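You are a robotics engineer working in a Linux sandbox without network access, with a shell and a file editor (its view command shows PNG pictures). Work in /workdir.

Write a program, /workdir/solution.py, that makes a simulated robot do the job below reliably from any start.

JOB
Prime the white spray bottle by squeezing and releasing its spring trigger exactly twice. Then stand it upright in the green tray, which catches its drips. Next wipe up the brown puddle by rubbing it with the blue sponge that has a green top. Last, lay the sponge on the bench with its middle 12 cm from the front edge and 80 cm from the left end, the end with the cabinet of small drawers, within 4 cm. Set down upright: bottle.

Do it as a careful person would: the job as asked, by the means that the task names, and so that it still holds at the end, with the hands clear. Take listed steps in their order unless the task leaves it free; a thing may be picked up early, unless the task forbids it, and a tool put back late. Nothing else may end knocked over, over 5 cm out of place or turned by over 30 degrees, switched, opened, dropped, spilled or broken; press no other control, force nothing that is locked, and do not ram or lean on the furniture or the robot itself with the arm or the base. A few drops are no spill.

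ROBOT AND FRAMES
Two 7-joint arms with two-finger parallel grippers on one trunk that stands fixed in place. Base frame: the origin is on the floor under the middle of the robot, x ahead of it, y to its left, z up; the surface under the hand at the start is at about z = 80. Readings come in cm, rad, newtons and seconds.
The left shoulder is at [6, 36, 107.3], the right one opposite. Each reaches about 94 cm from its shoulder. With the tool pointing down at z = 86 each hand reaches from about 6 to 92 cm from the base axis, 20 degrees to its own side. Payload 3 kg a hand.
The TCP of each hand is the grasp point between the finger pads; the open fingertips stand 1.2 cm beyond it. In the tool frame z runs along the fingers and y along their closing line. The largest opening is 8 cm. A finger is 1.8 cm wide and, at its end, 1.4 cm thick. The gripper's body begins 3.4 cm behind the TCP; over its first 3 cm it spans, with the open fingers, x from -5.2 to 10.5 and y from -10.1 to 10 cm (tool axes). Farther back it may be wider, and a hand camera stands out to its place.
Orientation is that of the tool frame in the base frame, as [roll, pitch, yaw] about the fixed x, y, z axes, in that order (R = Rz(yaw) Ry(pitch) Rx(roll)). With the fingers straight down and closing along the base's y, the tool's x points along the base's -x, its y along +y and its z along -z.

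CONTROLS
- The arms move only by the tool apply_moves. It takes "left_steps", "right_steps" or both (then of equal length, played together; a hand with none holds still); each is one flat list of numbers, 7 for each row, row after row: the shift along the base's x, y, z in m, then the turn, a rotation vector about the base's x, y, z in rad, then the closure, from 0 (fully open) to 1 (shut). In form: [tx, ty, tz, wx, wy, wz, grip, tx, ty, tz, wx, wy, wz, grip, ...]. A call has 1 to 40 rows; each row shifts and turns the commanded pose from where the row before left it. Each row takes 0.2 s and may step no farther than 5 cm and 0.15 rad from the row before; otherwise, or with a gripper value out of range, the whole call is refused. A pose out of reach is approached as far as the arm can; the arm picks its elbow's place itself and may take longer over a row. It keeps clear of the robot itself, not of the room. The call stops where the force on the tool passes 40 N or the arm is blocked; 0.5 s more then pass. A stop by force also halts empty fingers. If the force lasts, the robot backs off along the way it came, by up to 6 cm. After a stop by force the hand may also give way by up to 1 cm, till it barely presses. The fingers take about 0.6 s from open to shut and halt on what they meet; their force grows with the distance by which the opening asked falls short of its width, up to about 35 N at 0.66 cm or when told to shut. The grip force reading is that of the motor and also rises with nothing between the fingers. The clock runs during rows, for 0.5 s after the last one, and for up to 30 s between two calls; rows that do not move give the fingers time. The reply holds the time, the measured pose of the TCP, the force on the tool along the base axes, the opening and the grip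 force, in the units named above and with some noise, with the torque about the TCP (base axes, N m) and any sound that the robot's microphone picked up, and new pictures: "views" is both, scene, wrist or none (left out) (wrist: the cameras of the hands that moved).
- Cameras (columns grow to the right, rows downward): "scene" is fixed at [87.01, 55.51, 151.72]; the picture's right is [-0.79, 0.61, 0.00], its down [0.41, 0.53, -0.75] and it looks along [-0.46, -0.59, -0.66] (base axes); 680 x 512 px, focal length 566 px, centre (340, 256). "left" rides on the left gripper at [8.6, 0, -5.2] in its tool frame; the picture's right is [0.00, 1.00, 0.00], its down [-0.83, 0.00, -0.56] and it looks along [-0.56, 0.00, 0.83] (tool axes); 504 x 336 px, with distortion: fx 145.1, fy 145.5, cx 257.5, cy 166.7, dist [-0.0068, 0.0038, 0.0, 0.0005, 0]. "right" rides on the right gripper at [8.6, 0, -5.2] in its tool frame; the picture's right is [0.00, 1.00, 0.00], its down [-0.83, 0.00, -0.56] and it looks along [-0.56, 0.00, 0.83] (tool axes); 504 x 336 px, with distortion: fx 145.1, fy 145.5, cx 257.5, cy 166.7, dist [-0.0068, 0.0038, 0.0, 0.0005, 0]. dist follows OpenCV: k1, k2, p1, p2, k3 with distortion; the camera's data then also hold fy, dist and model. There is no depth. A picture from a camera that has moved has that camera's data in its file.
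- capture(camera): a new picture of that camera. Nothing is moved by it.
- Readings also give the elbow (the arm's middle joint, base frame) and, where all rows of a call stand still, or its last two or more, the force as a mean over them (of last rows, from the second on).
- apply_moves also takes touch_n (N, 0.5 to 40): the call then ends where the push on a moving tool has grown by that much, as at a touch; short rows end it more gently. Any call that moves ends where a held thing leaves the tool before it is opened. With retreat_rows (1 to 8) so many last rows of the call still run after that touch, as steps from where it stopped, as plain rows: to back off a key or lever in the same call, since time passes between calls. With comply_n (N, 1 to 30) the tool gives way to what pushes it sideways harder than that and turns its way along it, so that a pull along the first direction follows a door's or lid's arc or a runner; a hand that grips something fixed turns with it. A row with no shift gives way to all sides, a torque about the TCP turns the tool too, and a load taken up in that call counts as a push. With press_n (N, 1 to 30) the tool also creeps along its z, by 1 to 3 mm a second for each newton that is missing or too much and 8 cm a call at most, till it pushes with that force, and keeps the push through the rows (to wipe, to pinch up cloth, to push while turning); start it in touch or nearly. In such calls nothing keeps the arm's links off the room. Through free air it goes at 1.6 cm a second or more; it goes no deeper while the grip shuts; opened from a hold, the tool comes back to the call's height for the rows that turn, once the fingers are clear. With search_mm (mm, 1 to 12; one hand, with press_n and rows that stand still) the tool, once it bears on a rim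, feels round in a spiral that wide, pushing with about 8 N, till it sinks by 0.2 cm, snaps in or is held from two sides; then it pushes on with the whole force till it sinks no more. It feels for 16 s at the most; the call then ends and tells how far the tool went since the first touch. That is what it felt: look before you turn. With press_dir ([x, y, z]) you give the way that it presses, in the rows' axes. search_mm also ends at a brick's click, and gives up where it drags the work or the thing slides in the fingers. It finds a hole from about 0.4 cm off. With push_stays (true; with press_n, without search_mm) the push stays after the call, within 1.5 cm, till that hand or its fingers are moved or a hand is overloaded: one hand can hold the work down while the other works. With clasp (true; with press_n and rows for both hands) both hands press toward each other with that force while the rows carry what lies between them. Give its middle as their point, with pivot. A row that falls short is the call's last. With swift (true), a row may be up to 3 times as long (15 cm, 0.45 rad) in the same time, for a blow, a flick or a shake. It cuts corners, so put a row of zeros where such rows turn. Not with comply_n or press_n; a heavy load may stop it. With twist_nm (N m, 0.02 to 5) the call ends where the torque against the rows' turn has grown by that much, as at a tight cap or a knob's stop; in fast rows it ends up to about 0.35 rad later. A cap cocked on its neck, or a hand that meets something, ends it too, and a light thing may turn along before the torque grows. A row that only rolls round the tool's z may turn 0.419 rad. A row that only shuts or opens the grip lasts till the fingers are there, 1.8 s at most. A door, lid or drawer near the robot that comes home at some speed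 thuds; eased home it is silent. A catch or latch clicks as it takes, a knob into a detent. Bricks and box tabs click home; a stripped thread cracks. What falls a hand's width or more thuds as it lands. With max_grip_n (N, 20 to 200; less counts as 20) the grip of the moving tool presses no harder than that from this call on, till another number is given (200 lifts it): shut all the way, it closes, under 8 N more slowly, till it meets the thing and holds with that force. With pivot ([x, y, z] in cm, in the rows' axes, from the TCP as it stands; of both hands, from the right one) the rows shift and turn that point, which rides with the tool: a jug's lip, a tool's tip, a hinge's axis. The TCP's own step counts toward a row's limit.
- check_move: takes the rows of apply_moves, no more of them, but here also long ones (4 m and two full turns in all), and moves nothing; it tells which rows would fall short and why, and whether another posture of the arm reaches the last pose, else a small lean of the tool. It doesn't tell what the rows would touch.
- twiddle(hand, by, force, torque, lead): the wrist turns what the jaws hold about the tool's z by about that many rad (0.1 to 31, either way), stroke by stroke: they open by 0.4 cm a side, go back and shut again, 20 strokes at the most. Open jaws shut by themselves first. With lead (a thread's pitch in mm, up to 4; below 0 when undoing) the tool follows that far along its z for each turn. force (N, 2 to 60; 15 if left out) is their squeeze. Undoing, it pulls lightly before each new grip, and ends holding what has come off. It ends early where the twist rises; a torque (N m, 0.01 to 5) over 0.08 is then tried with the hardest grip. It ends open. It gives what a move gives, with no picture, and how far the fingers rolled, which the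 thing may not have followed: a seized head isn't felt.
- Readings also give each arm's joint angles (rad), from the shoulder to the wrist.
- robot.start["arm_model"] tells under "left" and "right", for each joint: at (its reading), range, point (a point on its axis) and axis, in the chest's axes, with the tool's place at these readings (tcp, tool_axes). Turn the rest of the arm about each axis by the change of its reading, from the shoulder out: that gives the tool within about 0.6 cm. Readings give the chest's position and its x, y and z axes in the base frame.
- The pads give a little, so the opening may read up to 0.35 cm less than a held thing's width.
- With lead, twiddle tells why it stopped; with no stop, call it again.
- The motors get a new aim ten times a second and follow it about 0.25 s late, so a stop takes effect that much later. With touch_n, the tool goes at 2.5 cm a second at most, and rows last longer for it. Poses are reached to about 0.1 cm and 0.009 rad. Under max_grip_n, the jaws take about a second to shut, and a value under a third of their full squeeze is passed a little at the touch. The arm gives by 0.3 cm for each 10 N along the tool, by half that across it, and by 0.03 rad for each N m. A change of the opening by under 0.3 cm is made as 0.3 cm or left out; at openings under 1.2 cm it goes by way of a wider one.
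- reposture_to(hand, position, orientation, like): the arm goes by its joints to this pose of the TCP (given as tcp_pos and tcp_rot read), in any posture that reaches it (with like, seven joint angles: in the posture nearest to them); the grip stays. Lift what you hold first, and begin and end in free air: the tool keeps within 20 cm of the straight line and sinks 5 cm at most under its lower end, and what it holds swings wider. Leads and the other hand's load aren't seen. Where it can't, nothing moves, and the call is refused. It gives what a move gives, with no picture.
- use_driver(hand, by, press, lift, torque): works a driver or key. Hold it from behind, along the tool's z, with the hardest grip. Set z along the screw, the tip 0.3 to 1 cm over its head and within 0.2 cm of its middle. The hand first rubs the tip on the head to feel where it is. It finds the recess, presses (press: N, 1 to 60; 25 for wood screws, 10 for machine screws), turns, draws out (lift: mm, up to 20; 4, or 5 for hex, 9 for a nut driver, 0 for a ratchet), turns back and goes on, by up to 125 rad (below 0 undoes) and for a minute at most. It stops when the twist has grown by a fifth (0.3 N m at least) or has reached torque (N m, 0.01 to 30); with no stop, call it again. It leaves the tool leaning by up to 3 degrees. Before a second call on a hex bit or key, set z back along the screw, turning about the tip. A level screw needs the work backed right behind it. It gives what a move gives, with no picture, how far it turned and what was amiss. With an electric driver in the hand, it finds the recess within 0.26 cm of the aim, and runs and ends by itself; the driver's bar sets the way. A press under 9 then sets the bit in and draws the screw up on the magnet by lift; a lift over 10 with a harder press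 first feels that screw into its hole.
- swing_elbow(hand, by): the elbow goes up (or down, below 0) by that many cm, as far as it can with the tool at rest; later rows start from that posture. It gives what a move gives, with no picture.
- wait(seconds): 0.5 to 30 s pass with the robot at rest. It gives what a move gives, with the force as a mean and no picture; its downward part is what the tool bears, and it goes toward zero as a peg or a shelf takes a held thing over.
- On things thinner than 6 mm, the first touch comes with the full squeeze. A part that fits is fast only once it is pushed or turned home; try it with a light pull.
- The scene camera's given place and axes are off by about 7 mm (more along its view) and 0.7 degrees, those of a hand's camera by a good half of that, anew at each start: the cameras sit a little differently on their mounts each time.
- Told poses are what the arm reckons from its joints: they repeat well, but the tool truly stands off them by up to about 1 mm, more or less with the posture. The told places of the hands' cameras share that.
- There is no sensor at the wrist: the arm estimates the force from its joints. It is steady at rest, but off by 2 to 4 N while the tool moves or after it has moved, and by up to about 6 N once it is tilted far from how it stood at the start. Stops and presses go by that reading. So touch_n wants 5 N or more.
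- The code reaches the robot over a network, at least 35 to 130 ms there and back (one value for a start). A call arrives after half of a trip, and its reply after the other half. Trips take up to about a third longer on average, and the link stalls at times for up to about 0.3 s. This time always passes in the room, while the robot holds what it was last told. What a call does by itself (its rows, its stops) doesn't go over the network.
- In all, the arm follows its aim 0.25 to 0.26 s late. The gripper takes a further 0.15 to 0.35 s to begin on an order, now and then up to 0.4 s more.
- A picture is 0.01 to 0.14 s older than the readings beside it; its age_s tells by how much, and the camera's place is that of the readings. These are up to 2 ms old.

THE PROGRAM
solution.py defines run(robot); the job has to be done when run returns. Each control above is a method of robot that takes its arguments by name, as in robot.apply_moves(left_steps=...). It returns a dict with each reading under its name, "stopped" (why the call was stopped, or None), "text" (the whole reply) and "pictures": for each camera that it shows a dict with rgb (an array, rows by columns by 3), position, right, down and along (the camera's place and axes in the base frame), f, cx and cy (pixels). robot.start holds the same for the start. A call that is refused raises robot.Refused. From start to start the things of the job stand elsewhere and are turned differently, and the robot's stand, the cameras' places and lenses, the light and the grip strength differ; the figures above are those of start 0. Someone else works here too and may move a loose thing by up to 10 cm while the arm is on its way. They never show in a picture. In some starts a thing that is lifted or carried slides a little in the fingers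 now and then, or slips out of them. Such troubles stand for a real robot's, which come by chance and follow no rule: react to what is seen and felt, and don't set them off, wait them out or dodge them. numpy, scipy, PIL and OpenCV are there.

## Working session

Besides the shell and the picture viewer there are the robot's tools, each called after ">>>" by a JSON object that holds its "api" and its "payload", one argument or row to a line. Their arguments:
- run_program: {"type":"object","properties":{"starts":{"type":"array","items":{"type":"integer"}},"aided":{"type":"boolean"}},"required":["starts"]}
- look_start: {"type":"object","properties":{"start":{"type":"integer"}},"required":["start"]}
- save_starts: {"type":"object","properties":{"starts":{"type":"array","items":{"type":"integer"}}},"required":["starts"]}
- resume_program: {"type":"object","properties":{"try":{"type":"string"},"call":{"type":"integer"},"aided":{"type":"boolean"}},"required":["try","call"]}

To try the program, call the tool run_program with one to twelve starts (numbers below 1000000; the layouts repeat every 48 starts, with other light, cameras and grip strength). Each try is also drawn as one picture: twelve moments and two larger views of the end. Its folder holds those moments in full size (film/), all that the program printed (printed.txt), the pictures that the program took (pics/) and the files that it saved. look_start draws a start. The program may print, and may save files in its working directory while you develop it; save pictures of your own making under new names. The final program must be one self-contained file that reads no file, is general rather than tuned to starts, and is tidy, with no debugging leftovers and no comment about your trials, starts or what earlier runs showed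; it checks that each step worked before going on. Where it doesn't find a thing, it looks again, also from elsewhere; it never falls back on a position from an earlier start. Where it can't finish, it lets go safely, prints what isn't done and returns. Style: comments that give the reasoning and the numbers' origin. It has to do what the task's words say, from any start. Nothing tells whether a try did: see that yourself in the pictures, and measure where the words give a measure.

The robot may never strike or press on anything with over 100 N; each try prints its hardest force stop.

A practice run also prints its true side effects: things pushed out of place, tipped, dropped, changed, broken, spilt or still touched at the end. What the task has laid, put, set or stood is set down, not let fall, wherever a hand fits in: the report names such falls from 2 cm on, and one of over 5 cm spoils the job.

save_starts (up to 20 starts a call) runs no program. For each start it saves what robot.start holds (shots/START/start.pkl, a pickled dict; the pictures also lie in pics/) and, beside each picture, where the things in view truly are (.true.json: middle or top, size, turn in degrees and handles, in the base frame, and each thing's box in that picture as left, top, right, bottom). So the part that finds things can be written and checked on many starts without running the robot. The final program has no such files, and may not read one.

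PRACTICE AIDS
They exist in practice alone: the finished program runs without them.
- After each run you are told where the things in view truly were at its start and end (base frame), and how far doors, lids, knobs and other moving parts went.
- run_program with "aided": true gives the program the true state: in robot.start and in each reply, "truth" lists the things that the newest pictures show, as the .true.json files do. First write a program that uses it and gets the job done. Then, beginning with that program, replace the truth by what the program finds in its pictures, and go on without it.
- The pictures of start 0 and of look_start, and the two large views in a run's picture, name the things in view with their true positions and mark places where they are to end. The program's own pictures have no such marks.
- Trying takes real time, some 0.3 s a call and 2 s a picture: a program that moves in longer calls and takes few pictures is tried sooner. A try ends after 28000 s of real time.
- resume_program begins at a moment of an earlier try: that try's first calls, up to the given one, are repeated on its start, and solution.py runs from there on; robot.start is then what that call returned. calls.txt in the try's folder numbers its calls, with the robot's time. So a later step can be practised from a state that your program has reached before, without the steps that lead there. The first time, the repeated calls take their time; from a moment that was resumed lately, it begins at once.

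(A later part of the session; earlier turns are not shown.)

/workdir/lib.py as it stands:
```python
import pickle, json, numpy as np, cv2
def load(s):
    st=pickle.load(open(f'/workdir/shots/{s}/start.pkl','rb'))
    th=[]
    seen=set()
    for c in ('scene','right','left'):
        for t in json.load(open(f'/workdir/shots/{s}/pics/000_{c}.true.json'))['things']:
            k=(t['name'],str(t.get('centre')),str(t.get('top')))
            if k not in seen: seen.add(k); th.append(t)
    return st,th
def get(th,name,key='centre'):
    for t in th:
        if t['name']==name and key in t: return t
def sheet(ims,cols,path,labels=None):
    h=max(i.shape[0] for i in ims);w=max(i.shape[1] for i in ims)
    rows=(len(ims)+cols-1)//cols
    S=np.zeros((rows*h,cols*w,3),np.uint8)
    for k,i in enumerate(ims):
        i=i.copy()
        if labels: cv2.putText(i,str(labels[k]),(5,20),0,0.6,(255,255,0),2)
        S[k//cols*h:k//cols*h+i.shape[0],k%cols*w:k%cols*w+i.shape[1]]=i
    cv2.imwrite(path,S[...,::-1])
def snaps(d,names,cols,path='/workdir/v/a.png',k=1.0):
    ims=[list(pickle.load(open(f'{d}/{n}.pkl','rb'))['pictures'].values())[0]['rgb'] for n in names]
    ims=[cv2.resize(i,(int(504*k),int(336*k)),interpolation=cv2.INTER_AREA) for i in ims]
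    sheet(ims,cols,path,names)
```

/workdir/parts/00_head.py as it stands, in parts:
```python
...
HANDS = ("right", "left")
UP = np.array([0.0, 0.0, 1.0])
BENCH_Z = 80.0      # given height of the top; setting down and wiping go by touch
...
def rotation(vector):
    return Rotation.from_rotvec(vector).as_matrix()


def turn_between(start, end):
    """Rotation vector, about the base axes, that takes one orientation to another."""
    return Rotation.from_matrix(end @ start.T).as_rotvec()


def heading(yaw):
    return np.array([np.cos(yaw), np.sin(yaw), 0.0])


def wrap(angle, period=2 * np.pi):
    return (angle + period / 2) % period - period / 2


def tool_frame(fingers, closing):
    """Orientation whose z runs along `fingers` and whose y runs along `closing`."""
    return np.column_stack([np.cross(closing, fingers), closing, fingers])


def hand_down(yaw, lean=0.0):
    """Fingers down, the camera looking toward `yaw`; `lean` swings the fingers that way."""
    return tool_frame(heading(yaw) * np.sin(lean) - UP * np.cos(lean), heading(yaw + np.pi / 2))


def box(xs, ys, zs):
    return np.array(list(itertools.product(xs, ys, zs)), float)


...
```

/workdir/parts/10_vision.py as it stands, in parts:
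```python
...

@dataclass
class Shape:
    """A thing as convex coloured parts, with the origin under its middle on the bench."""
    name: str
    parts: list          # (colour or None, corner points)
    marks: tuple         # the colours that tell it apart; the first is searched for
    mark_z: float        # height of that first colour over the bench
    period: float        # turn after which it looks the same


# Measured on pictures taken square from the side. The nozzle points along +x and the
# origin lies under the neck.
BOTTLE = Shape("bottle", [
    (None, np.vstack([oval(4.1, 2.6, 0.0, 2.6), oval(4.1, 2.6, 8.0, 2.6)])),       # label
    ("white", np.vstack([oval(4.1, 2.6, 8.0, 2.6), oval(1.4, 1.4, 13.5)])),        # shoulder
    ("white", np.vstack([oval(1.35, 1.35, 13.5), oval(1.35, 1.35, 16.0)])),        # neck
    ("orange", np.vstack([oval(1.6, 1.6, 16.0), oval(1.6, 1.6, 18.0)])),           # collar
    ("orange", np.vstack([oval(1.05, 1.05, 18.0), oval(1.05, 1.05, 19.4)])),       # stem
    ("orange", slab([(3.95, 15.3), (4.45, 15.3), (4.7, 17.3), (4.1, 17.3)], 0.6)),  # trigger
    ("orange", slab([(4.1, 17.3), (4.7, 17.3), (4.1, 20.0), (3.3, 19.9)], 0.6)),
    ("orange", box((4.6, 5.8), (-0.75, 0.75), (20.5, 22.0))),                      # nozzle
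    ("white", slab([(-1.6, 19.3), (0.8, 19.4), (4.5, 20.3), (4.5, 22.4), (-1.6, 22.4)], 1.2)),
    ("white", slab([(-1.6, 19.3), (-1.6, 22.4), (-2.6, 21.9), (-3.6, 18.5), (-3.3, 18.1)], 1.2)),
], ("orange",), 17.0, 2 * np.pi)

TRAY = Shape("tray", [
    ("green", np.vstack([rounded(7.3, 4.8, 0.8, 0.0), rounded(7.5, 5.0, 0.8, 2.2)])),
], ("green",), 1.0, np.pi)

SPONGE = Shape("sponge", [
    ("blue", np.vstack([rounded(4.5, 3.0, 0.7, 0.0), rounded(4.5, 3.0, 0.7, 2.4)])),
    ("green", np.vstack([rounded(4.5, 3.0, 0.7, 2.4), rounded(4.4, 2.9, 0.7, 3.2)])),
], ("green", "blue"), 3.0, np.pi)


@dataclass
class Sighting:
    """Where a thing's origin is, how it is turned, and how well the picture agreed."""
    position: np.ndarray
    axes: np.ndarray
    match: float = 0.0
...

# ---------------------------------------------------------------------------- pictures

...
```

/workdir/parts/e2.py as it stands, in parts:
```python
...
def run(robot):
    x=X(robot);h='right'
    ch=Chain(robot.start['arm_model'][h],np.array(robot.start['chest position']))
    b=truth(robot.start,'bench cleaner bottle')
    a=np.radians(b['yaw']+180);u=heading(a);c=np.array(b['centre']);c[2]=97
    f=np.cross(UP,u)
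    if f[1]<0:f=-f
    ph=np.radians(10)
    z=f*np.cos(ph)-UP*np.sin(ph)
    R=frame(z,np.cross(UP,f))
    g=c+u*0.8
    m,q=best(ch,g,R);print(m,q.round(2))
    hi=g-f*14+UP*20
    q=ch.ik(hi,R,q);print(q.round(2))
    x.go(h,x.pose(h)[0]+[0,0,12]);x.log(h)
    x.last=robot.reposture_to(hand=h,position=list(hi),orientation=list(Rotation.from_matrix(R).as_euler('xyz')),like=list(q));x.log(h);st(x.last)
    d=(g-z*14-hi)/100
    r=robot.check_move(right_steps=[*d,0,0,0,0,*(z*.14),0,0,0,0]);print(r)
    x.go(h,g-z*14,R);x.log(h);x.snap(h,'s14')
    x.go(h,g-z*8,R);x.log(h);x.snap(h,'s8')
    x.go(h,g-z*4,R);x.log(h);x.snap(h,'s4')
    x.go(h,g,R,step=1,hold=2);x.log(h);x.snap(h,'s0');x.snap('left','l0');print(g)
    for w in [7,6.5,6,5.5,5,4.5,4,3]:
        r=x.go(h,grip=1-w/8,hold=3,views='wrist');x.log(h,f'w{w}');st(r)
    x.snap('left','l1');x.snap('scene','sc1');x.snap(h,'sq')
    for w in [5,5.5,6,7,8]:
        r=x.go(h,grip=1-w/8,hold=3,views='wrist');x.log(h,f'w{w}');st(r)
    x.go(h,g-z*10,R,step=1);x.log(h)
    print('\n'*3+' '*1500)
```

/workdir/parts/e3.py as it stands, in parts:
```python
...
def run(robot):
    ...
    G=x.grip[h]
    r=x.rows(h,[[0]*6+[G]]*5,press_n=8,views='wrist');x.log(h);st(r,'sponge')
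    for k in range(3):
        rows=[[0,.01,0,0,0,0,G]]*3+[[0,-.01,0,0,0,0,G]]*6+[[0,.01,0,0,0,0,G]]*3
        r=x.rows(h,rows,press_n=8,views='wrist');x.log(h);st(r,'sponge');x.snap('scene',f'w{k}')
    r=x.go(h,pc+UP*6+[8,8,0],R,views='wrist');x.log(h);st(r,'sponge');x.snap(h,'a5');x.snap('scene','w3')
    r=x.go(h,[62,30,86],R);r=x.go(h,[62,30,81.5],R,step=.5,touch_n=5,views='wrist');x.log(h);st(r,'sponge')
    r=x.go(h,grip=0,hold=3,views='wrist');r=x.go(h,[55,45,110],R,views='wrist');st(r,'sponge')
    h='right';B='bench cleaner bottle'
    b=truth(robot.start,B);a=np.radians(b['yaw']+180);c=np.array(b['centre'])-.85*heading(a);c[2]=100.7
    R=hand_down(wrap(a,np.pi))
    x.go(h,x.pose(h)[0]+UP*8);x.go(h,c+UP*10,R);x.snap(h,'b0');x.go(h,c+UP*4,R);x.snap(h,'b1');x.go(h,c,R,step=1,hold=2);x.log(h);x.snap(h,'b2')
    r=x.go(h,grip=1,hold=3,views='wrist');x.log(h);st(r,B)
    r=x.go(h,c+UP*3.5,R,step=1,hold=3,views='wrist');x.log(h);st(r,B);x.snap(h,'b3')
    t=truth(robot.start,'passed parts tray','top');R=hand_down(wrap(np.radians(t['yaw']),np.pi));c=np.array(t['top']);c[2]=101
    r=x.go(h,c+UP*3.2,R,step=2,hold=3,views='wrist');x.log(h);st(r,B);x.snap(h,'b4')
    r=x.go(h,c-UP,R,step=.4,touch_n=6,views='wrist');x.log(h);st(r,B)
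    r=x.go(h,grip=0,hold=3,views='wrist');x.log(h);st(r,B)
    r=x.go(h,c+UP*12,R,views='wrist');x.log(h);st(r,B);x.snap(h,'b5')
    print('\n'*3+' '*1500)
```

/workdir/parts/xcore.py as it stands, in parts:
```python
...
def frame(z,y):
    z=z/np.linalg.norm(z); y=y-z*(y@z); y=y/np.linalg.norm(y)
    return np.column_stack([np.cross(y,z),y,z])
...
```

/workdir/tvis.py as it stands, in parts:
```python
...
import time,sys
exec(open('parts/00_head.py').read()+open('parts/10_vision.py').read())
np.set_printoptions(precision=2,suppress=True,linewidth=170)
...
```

View /workdir/v/a.png

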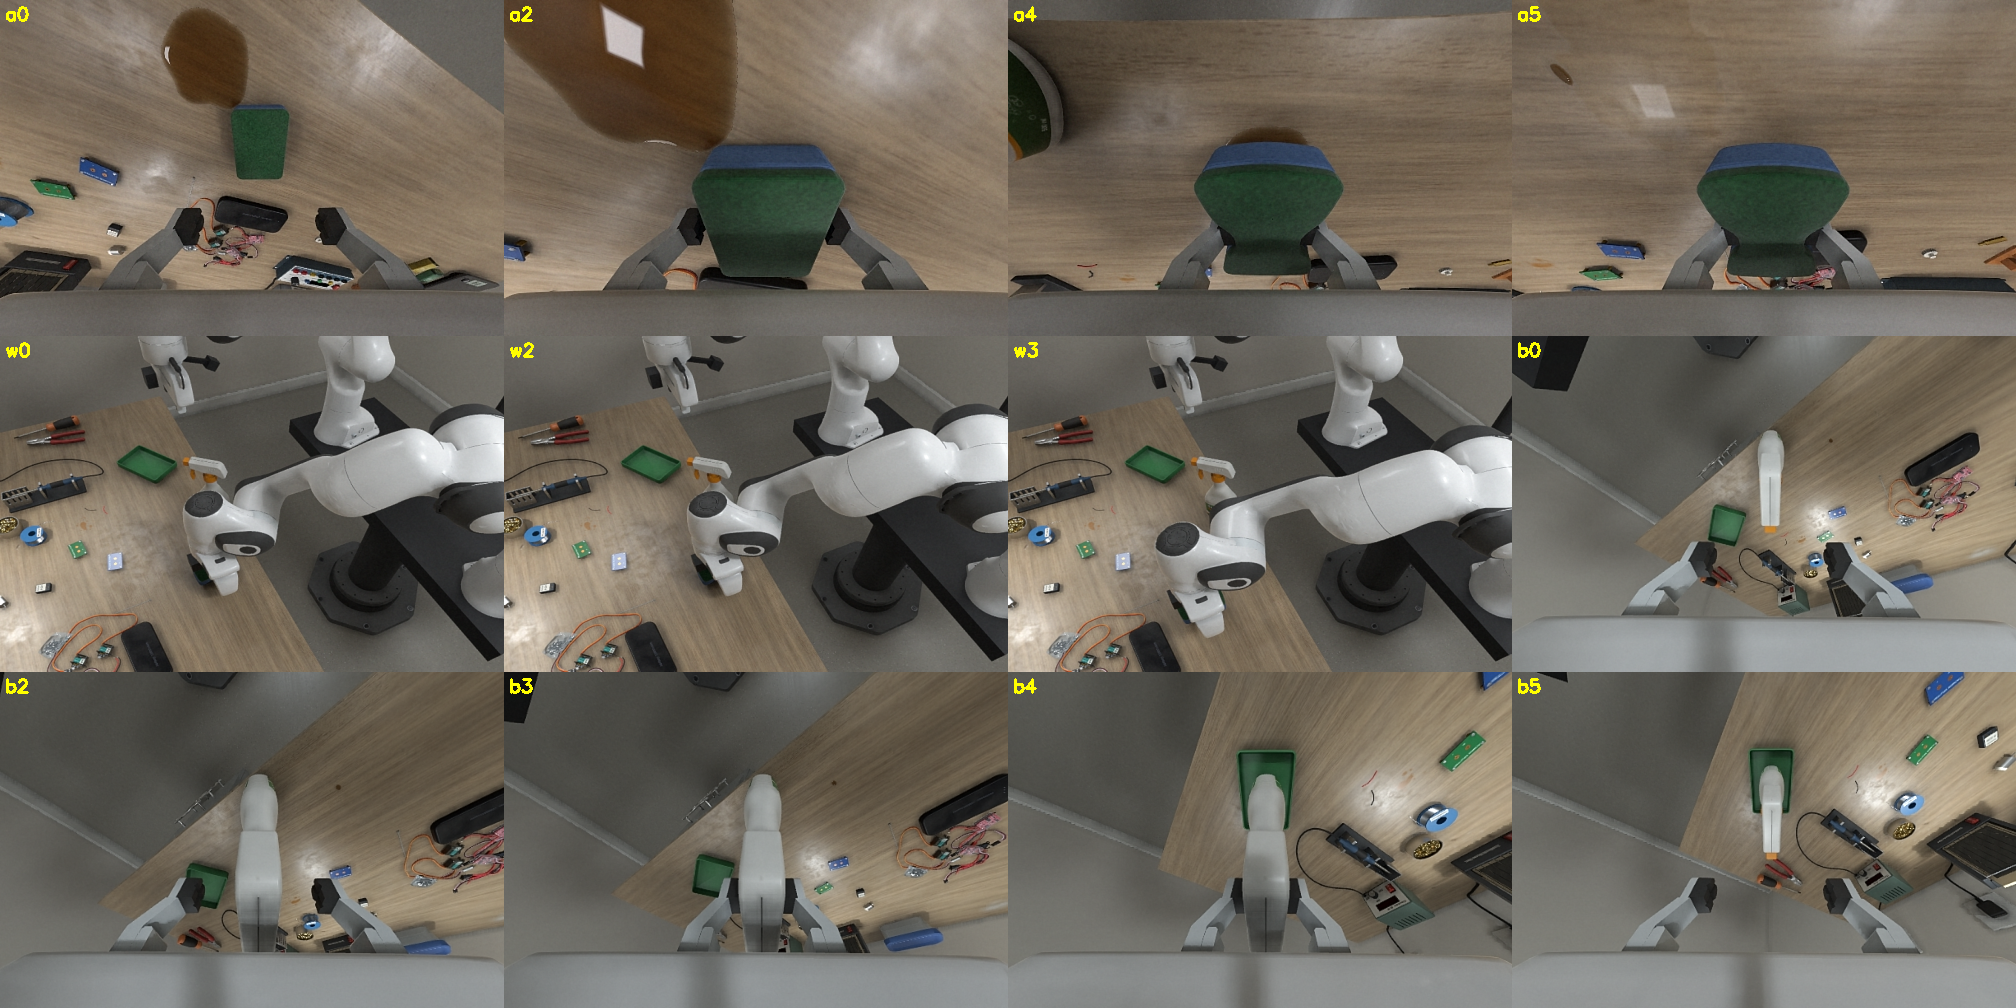

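```bash
cd /workdir; python3 - <<'E'
s=open('parts/10_vision.py').read()
a=s.index('@dataclass\nclass Sighting');b=s.index('# ---------------------------------------------------------------------------- pictures')
s=s[:a]+s[b:]
open('parts/10_vision.py','w').write(s)
h=open('parts/00_head.py').read()
h=h.replace('''def box(xs''','''@dataclass
class Pose:
    """Place and orientation of a tool or a thing; `match` tells how well a picture agreed."""
    position: np.ndarray
    axes: np.ndarray
    match: float = 0.0

    @property
    def yaw(self):
        return np.arctan2(self.axes[1, 0], self.axes[0, 0])

    def place(self, points):
        """Points given in this pose's own frame, in the base frame."""
        return np.asarray(points, float) @ self.axes.T + self.position

    def local(self, points):
        return (np.asarray(points, float) - self.position) @ self.axes

    def holding(self, other):
        """A pose given in this pose's own frame, in the base frame."""
        return Pose(self.place(other.position), self.axes @ other.axes)

    def inverse(self):
        return Pose(self.local(np.zeros(3)), self.axes.T)

    def shifted(self, shift):
        return Pose(self.position + shift, self.axes)

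    def back(self, length):
        """A tool's pose drawn back along its fingers."""
        return self.shifted(-length * self.axes[:, 2])

    def toward(self, other, share):
        return Pose(self.position + share * (other.position - self.position),
                    rotation(share * turn_between(self.axes, other.axes)) @ self.axes)


def standing(x, y, yaw):
    return Pose(np.array([x, y, BENCH_Z]), rotation(UP * yaw))


def gap(one, other):
    """Distance between two poses, seen from above."""
    return np.linalg.norm((one.position - other.position)[:2])


def steps_between(one, other, length, angle):
    """How many steps of at most that length and angle lead from one pose to the other."""
    return int(np.ceil(max(np.linalg.norm(other.position - one.position) / length,
                           np.linalg.norm(turn_between(one.axes, other.axes)) / angle, 1)))


def box(xs''')
open('parts/00_head.py','w').write(h)
E
cat > parts/20_kin.py <<'E'
# ---------------------------------------------------------------------------- planning

class Kinematics:
    """One arm's joint chain, to choose a posture in which a whole path is within reach."""

    def __init__(self, model, chest):
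        self.rest = np.array(model["at"])
        self.low, self.high = np.array(model["range"]).T
        self.low[3] = 0.45      # the elbow is straight here; beyond, it would bend backward
        self.points = chest.place(model["point"])
        self.joint_axes = np.array(model["axis"]) @ chest.axes.T
        self.joint_axes /= np.linalg.norm(self.joint_axes, axis=1, keepdims=True)
        tool_axes = Rotation.from_matrix(np.array(model["tool_axes"]).T).as_matrix()
        self.tool = chest.holding(Pose(np.array(model["tcp"]), tool_axes))
        self.shoulder = self.points[0]

    def forward(self, angles):
        """The tool's pose, and a point on each joint's axis with that axis."""
        link, points, axes = Pose(np.zeros(3), np.eye(3)), [], []
        turns = rotation(self.joint_axes * (angles - self.rest)[:, None])
        for point, axis, turn in zip(self.points, self.joint_axes, turns):
            points.append(link.place(point))
            axes.append(link.axes @ axis)
            link = link.holding(Pose(point - turn @ point, turn))
        return link.holding(self.tool), np.array(points), np.array(axes)

    def solve(self, pose, angles, settle=0):
        """Joint angles for a pose by damped least squares, or None. During the first
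        `settle` steps the spare freedom is used to ease the joints away from their limits."""
        for n in range(settle + 25):
            tool, points, axes = self.forward(angles)
            # Lengths count in units of 30 cm, about a link, to weigh like angles.
            error = np.r_[(pose.position - tool.position) / 30, turn_between(tool.axes, pose.axes)]
            if n >= settle and np.abs(error).max() < 0.003:
                return angles
            jacobian = np.vstack([np.cross(axes, tool.position - points).T / 30, axes.T])
            step = jacobian.T @ np.linalg.solve(jacobian @ jacobian.T + 0.003 * np.eye(6), error)
            if n < settle:
                spare = np.linalg.svd(jacobian)[2][-1]
                ease = np.exp(2 * (self.low - angles)) - np.exp(2 * (angles - self.high))
                ease[2] -= 0.15 * angles[2]     # an untwisted upper arm keeps the elbow up
                step += spare * (spare @ ease)
            angles = np.clip(angles + step / max(1, 2 * np.abs(step).max()), self.low, self.high)
        return None

    def room(self, angles, bottle):
        """Angle left to the nearest joint limit; -1 if the links come near bench or bottle."""
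        tool, points, _ = self.forward(angles)
        elbow, wrist, flange = points[3], points[4], points[6]
        links = np.vstack([np.linspace(elbow, wrist, 6), flange])
        # Links are up to 8 cm in radius. Things on the bench's front half are under 5 cm high.
        if elbow[2] < BENCH_Z + 28 or links[:, 2].min() < BENCH_Z + 14:
            return -1.0
        if bottle is not None:
            top = bottle.position + UP * 20
            offsets = links[:-1] - top
            offsets[:, 2] = np.maximum(offsets[:, 2], 0)
            if np.linalg.norm(offsets, axis=1).min() < 14:
                return -1.0
        return min((angles - self.low).min(), (self.high - angles).min())

    def follow(self, path, angles, bottle=None):
        """Least room along straight lines through the poses, and the angles at their end."""
        least = self.room(angles, bottle)
        for one, other in itertools.pairwise(path):
            count = steps_between(one, other, 7, 0.4)
            for n in range(1, count + 1):
                angles = self.solve(one.toward(other, n / count), angles) if least > 0 else None
                if angles is None:
                    return -1.0, None
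                least = min(least, self.room(angles, bottle))
        return least, angles

    def postures(self, pose):
        """Distinct easy postures for a pose: wrist straight or bent aside, hand either way."""
        found = []
        for forearm, roll in itertools.product((0.0, 1.4, -1.4), (-2.2, 0.6)):
            angles = self.solve(pose, np.array([0, 0.3, 0, 1.8, forearm, 1.2, roll]), settle=20)
            if angles is not None and all(np.abs(angles - old).max() > 0.5 for old in found):
                found.append(angles)
        return found

    def entry(self, pose):
        """A pose high over the given one, where the arm can change posture: the tool may sink
        5 cm and the hand is 10 cm wide, which still clears the bottle's 22.5 cm. It is drawn in
        so that the wrist (21 cm behind the TCP) stays well within reach at that height."""
        high = pose.shifted(UP * (BENCH_Z + 40 - pose.position[2]))
        outward = (high.back(21).position - self.shoulder) * [1, 1, 0]
        return high.shifted(-outward * max(0.0, 1 - 62 / np.linalg.norm(outward)))


@dataclass
class Plan:
    """A way to work on a thing: which hand, its pose in the thing's frame, its posture."""
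    hand: str
    grip: Pose
    entry: Pose
    angles: np.ndarray
    merit: float
    turn: float = 0.0       # of the thing, while it is carried


def plan_path(arm, way_in, onward, bottle):
    """Best posture for coming in along `way_in` and going on along `onward`, as
    (room, entry pose, joint angles there)."""
    entry = arm.entry(way_in[0])
    options = [(-1.0, entry, None)]
    for angles in arm.postures(way_in[-1]):
        room, first = arm.follow([*way_in[::-1], entry], angles, bottle)
        if room > 0:
            options.append((min(room, arm.follow([way_in[-1], *onward], angles)[0]), entry, first))
    return max(options, key=lambda option: option[0])


# The trigger's front lies 4.7 cm ahead of the neck's axis and the collar's back 1.6 cm behind
# it; the jaws come in midway. At a height of 16.4 cm the 1.8 cm wide fingers bear on both and
# pass under the head's tail at 18.1 cm. A slight downward slope lifts the wrist off the bench.
SQUEEZE_POINT = np.array([1.5, 0.0, 16.4])
SQUEEZE_SLOPE = np.radians(8)
STAND_OFF = 16.0


def squeeze_plans(arms, bottle):
    """Ways to take trigger and collar between the jaws from one side, the easiest first."""
    plans = []
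    for hand, side, roll in itertools.product(HANDS, (1, -1), (1, -1)):
        fingers = np.array([0, side * np.cos(SQUEEZE_SLOPE), -np.sin(SQUEEZE_SLOPE)])
        grip = Pose(SQUEEZE_POINT, tool_frame(fingers, np.array([roll, 0.0, 0.0])))
        pose = bottle.holding(grip)
        room, entry, angles = plan_path(arms[hand], [pose.back(STAND_OFF), pose], [], bottle)
        if room > 0.15:
            # The back of the bench has tall things and a shelf: prefer to stay in front.
            depth = max(0.0, pose.back(STAND_OFF + 21).position[0] - 80)
            plans.append(Plan(hand, grip, entry, angles, min(room, 0.7) - 0.02 * depth))
    return sorted(plans, key=lambda plan: -plan.merit)


def head_grip(facing, lean):
    """The jaws across the head's flat sides, over the neck so that the bottle hangs plumb.

    With facing = pi the camera is on the nozzle's side and sees the orange parts. A leaning
    hand is drawn back until the head stays 3 cm short of the palm (which begins at 3.4 cm).
    """
    grip = Pose(np.array([0.0, 0.0, 20.5]), hand_down(facing, lean))
    head = np.vstack([points for _, points in BOTTLE.parts[-3:]])
    return grip.back(max(0.0, -grip.local(head)[:, 2].min() - 3.0))


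def carry_path(start, end, turn, height):
    """Poses of a thing that is lifted, taken over while turning by `turn`, and lowered."""
    middle = standing(*(start.position + end.position)[:2] / 2, start.yaw + turn / 2)
    last = standing(*end.position[:2], start.yaw + turn)
    return [pose.shifted(UP * height) for pose in (start, middle, last)] + [last]


def turns_onto(start, end):
    """Turns that line a thing's long side up with that of the goal, the smallest first."""
    least = wrap(end.yaw - start.yaw, np.pi)
    return [least, least - np.copysign(np.pi, least)]


def carry_plan(arms, bottle, goal, turns):
    """A way to take the bottle by its head and stand it at the goal, or None. The hand leans
    only where it could not reach that far otherwise."""
    for leans in ([0.0], [0.35, -0.35], [0.7, -0.7]):
        plans = []
        for hand, facing, lean, turn in itertools.product(HANDS, (np.pi, 0.0), leans, turns):
            grip = head_grip(facing, lean)
            pose = bottle.holding(grip)
            onward = [step.holding(grip) for step in carry_path(bottle, goal, turn, 4.0)]
            room, entry, angles = plan_path(arms[hand], [pose.back(8), pose], onward, bottle)
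            if room > 0.15:
                merit = min(room, 0.4) + 0.1 * facing - 0.03 * abs(turn)
                plans.append(Plan(hand, grip, entry, angles, merit, turn))
        if plans:
            return max(plans, key=lambda plan: plan.merit)
    return None


E
cat > tplan.py <<'E'
from lib import *
import time,sys
exec(open('parts/00_head.py').read()+open('parts/10_vision.py').read()+open('parts/20_kin.py').read())
np.set_printoptions(precision=2,suppress=True,linewidth=170)
def true(th):
    b=get(th,'bench cleaner bottle');a=np.radians(b['yaw']+180);c=np.array(b['centre'])-.85*heading(a)
    t=get(th,'passed parts tray','top')
    return standing(*c[:2],a),standing(*t['top'][:2],np.radians(t['yaw']))
for s in range(int(sys.argv[1]),int(sys.argv[2])):
    st,th=load(s);b,t=true(th)
    chest=Pose(np.array(st['chest position']),np.array(st['chest axes']).T)
    arms={h:Kinematics(st['arm_model'][h],chest) for h in HANDS}
    t0=time.time();P=squeeze_plans(arms,b);t1=time.time();c=carry_plan(arms,b,t,turns_onto(b,t));t2=time.time()
    def d(p):
        z=b.holding(p.grip).axes;return f"{p.hand[0]}{np.degrees(np.arctan2(z[1,2],z[0,2])):4.0f}{'^' if z[2,0]>0 else 'v'}{p.merit:.2f}"
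    print(s,b.position[:2].round(0),len(P),[d(p) for p in P[:2]],f'{t1-t0:.1f}s',c and (c.hand,c.grip.position,c.grip.axes[:,2],c.grip.axes[0,0].round(1),round(c.merit,2),round(c.turn,1)),f'{t2-t1:.1f}s'.replace('np.float64',''),flush=True)
E
time (python3 tplan.py 0 24 > v/o1 & python3 tplan.py 24 48 > v/o2; wait); cat v/o1 v/o2 | sed 's/np.float64//g; s/array//g; s/  */ /g'
```

```text
0 [ 54. -16.] 5 ['r 99^0.70', 'r 99v0.70'] 0.7s ('right', ([ 0. , 0. , 20.5]), ([-0., 0., -1.]), (1.0), (0.7), (-0.6)) 0.7s
1 [ 65. -13.] 2 ['l 27^0.70', 'l 27v0.18'] 1.0s ('right', ([ 0. , 0. , 20.5]), ([-0., 0., -1.]), (1.0), (0.71), (-0.2)) 0.7s
2 [72. 2.] 2 ['r 62^0.70', 'r 62v0.70'] 0.6s ('right', ([ 0. , 0. , 20.5]), ([-0., 0., -1.]), (1.0), (0.7), (0.2)) 0.7s
3 [ 68. -11.] 3 ['r -54^0.70', 'l -54^0.23'] 0.7s ('right', ([ 0. , 0. , 20.5]), ([-0., 0., -1.]), (1.0), (0.7), (-0.6)) 0.7s
4 [ 59. -12.] 4 ['l-127v0.30', 'l-127^0.30'] 0.8s ('right', ([ 0. , 0. , 20.5]), ([-0., 0., -1.]), (1.0), (0.7), (-0.3)) 0.8s
5 [ 68. -30.] 5 ['r -82^0.70', 'r 98v0.70'] 0.7s ('right', ([ 0. , 0. , 20.5]), ([-0., 0., -1.]), (1.0), (0.67), (1.5)) 0.7s
6 [55. -9.] 2 ['l-124^0.70', 'l-124v0.70'] 0.7s ('right', ([ 0. , 0. , 20.5]), ([-0., 0., -1.]), (1.0), (0.69), (0.8)) 0.8s
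7 [ 53. -30.] 1 ['l 4^0.70'] 0.8s ('right', ([ 0. , 0. , 20.5]), ([-0., 0., -1.]), (1.0), (0.63), (2.9)) 0.8s
8 [60. -6.] 4 ['r 94v0.70', 'r 94^0.70'] 0.6s ('right', ([ 0. , 0. , 20.5]), ([-0., 0., -1.]), (1.0), (0.67), (1.3)) 0.5s
9 [ 70. -15.] 1 ['r -29^0.70'] 0.6s ('right', ([ 0. , 0. , 20.5]), ([ 0., 0., -1.]), (-1.0), (0.39), (-0.3)) 0.6s
10 [71. 2.] 1 ['r -17^0.70'] 0.9s ('right', ([ 0. , 0. , 20.5]), ([-0., 0., -1.]), (1.0), (0.69), (-0.9)) 0.6s
11 [ 58. -26.] 1 ['l -11^0.70'] 0.8s ('right', ([ 0. , 0. , 20.5]), ([-0., 0., -1.]), (1.0), (0.7), (0.5)) 0.9s
12 [74. -6.] 4 ['r -44^0.70', 'l -44^0.18'] 0.9s ('right', ([ 0. , 0. , 20.5]), ([-0., 0., -1.]), (1.0), (0.51), (-1.3)) 0.9s
13 [79. 5.] 1 ['r -14^0.70'] 0.7s ('right', ([ 0. , 0. , 20.5]), ([ 0.34, 0. , -0.94]), (-0.9), (0.21), (-0.8)) 2.3s
14 [71. 10.] 2 ['r 1^0.70', 'l 1^0.36'] 0.7s ('right', ([ 0. , 0. , 20.5]), ([ 0.34, -0. , -0.94]), (0.9), (0.47), (0.3)) 2.3s
15 [ 65. -25.] 2 ['r 50v0.49', 'r 50^0.49'] 0.7s ('right', ([ 0. , 0. , 20.5]), ([-0., 0., -1.]), (1.0), (0.68), (-1.3)) 0.7s
16 [79. -6.] 4 ['r 93v0.56', 'r 93^0.56'] 0.8s ('right', ([ 0. , 0. , 20.5]), ([ 0.34, -0. , -0.94]), (0.9), (0.69), (-0.9)) 2.3s
17 [78. -1.] 2 ['r 59v0.70', 'r 59^0.70'] 0.8s ('right', ([ 0.14, -0. , 20.87]), ([-0.34, 0. , -0.94]), (0.9), (0.66), (1.7)) 2.4s
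18 [69. -3.] 4 ['r 66^0.69', 'r 66v0.68'] 0.7s ('right', ([ 0. , 0. , 20.5]), ([-0., 0., -1.]), (1.0), (0.69), (0.7)) 0.8s
19 [ 63. -17.] 4 ['r 81v0.70', 'r 81^0.70'] 0.6s ('right', ([ 0. , 0. , 20.5]), ([-0., 0., -1.]), (1.0), (0.68), (-1.1)) 0.6s
20 [ 76. -18.] 1 ['l -0^0.55'] 0.8s ('right', ([ 0. , 0. , 20.5]), ([-0., 0., -1.]), (1.0), (0.71), (0.3)) 0.7s
21 [ 80. -20.] 0 [] 1.1s ('right', ([ 0. , 0. , 20.5]), ([-0., 0., -1.]), (1.0), (0.66), (-0.4)) 0.8s
22 [ 77. -21.] 2 ['r 55^0.70', 'r 55v0.70'] 0.9s ('right', ([ 0. , 0. , 20.5]), ([-0., 0., -1.]), (1.0), (0.71), (-0.1)) 0.6s
23 [ 69. -15.] 2 ['r 41^0.42', 'r 41v0.40'] 0.8s ('right', ([ 0. , 0. , 20.5]), ([-0., 0., -1.]), (1.0), (0.65), (-2.1)) 0.7s
24 [69. -5.] 4 ['r 77v0.70', 'r 77^0.70'] 0.7s ('right', ([ 0. , 0. , 20.5]), ([-0., 0., -1.]), (1.0), (0.66), (1.6)) 0.8s
25 [69. -9.] 4 ['r 103^0.70', 'r 103v0.70'] 0.7s ('right', ([ 0. , 0. , 20.5]), ([-0., 0., -1.]), (1.0), (0.69), (-0.9)) 0.7s
26 [ 54. -21.] 1 ['l -8^0.70'] 0.8s ('right', ([ 0. , 0. , 20.5]), ([ 0., 0., -1.]), (-1.0), (0.38), (0.5)) 0.6s
27 [69. -7.] 1 ['r -33^0.70'] 0.7s ('right', ([ 0. , 0. , 20.5]), ([-0., 0., -1.]), (1.0), (0.7), (0.6)) 0.8s
28 [ 84. -28.] 1 ['r -21^0.62'] 0.8s ('right', ([ 0. , 0. , 20.5]), ([ 0.34, -0. , -0.94]), (0.9), (0.53), (2.2)) 2.3s
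29 [66. -7.] 1 ['r -37^0.70'] 0.7s ('right', ([ 0. , 0. , 20.5]), ([-0., 0., -1.]), (1.0), (0.68), (1.2)) 0.6s
30 [69. 6.] 4 ['r 98^0.70', 'r 98v0.70'] 0.8s ('right', ([ 0. , 0. , 20.5]), ([-0., 0., -1.]), (1.0), (0.7), (-0.5)) 0.7s
31 [ 62. -28.] 2 ['l -27^0.46', 'r -27^0.31'] 0.5s ('right', ([ 0. , 0. , 20.5]), ([ 0., 0., -1.]), (-1.0), (0.36), (-1.2)) 0.6s
32 [83. 1.] 2 ['l -74v0.67', 'l -74^0.67'] 0.6s ('right', ([ 0. , 0. , 20.5]), ([ 0.34, -0. , -0.94]), (0.9), (0.49), (-2.2)) 2.3s
33 [57. -1.] 5 ['l-117^0.70', 'l-117v0.70'] 0.8s ('right', ([ 0. , 0. , 20.5]), ([-0., 0., -1.]), (1.0), (0.7), (0.6)) 0.7s
34 [59. 1.] 1 ['l 26^0.70'] 0.8s ('right', ([ 0. , 0. , 20.5]), ([-0., 0., -1.]), (1.0), (0.64), (2.5)) 0.7s
35 [59. -7.] 4 ['l-103v0.70', 'l-103^0.70'] 0.6s ('right', ([ 0. , 0. , 20.5]), ([-0., 0., -1.]), (1.0), (0.67), (0.3)) 0.6s
36 [74. -7.] 2 ['r -42^0.70', 'r -42v0.19'] 0.8s ('right', ([ 0. , 0. , 20.5]), ([-0., 0., -1.]), (1.0), (0.42), (-3.1)) 0.8s
37 [77. 1.] 2 ['r 68^0.70', 'r 68v0.70'] 0.8s ('right', ([ 0. , 0. , 20.5]), ([ 0.34, -0. , -0.94]), (0.9), (0.66), (-1.9)) 2.1s
38 [ 74. -25.] 2 ['r 64v0.70', 'r 64^0.70'] 0.7s ('right', ([ 0. , 0. , 20.5]), ([-0., 0., -1.]), (1.0), (0.67), (1.3)) 0.8s
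39 [61. -6.] 2 ['l 36^0.70', 'l 36v0.20'] 0.7s ('right', ([ 0. , 0. , 20.5]), ([-0., 0., -1.]), (1.0), (0.7), (-0.4)) 0.7s
40 [ 54. -10.] 1 ['l 18^0.70'] 0.9s ('right', ([ 0. , 0. , 20.5]), ([-0., 0., -1.]), (1.0), (0.69), (-0.9)) 0.8s
41 [74. -1.] 2 ['l -61v0.70', 'l -61^0.70'] 0.8s ('right', ([ 0. , 0. , 20.5]), ([-0., 0., -1.]), (1.0), (0.62), (-1.7)) 0.6s
42 [ 59. -11.] 4 ['r 85v0.70', 'r 85^0.70'] 0.8s ('right', ([ 0. , 0. , 20.5]), ([-0., 0., -1.]), (1.0), (0.71), (-0.3)) 0.7s
43 [68. -9.] 4 ['r 105v0.70', 'r 105^0.70'] 0.9s ('right', ([ 0. , 0. , 20.5]), ([-0., 0., -1.]), (1.0), (0.69), (-0.7)) 0.9s
44 [84. -6.] 3 ['r -13^0.70', 'l -13^0.27'] 0.9s ('right', ([ 0. , 0. , 20.5]), ([ 0.64, -0. , -0.76]), (0.8), (0.58), (-0.7)) 4.1s
45 [67. -4.] 2 ['r -45^0.70', 'r -45v0.21'] 1.2s ('right', ([ 0. , 0. , 20.5]), ([-0., 0., -1.]), (1.0), (0.67), (1.4)) 0.6s
46 [61. -5.] 2 ['r -15^0.56', 'l -15^0.38'] 0.7s ('right', ([ 0. , 0. , 20.5]), ([-0., 0., -1.]), (1.0), (0.68), (-1.1)) 0.6s
47 [73. -7.] 4 ['r 81^0.70', 'r 81v0.70'] 0.7s ('right', ([ 0. , 0. , 20.5]), ([-0., 0., -1.]), (1.0), (0.71), (0.1)) 0.7s
real	0m45.200s
user	1m24.439s
sys	0m0.457s
```

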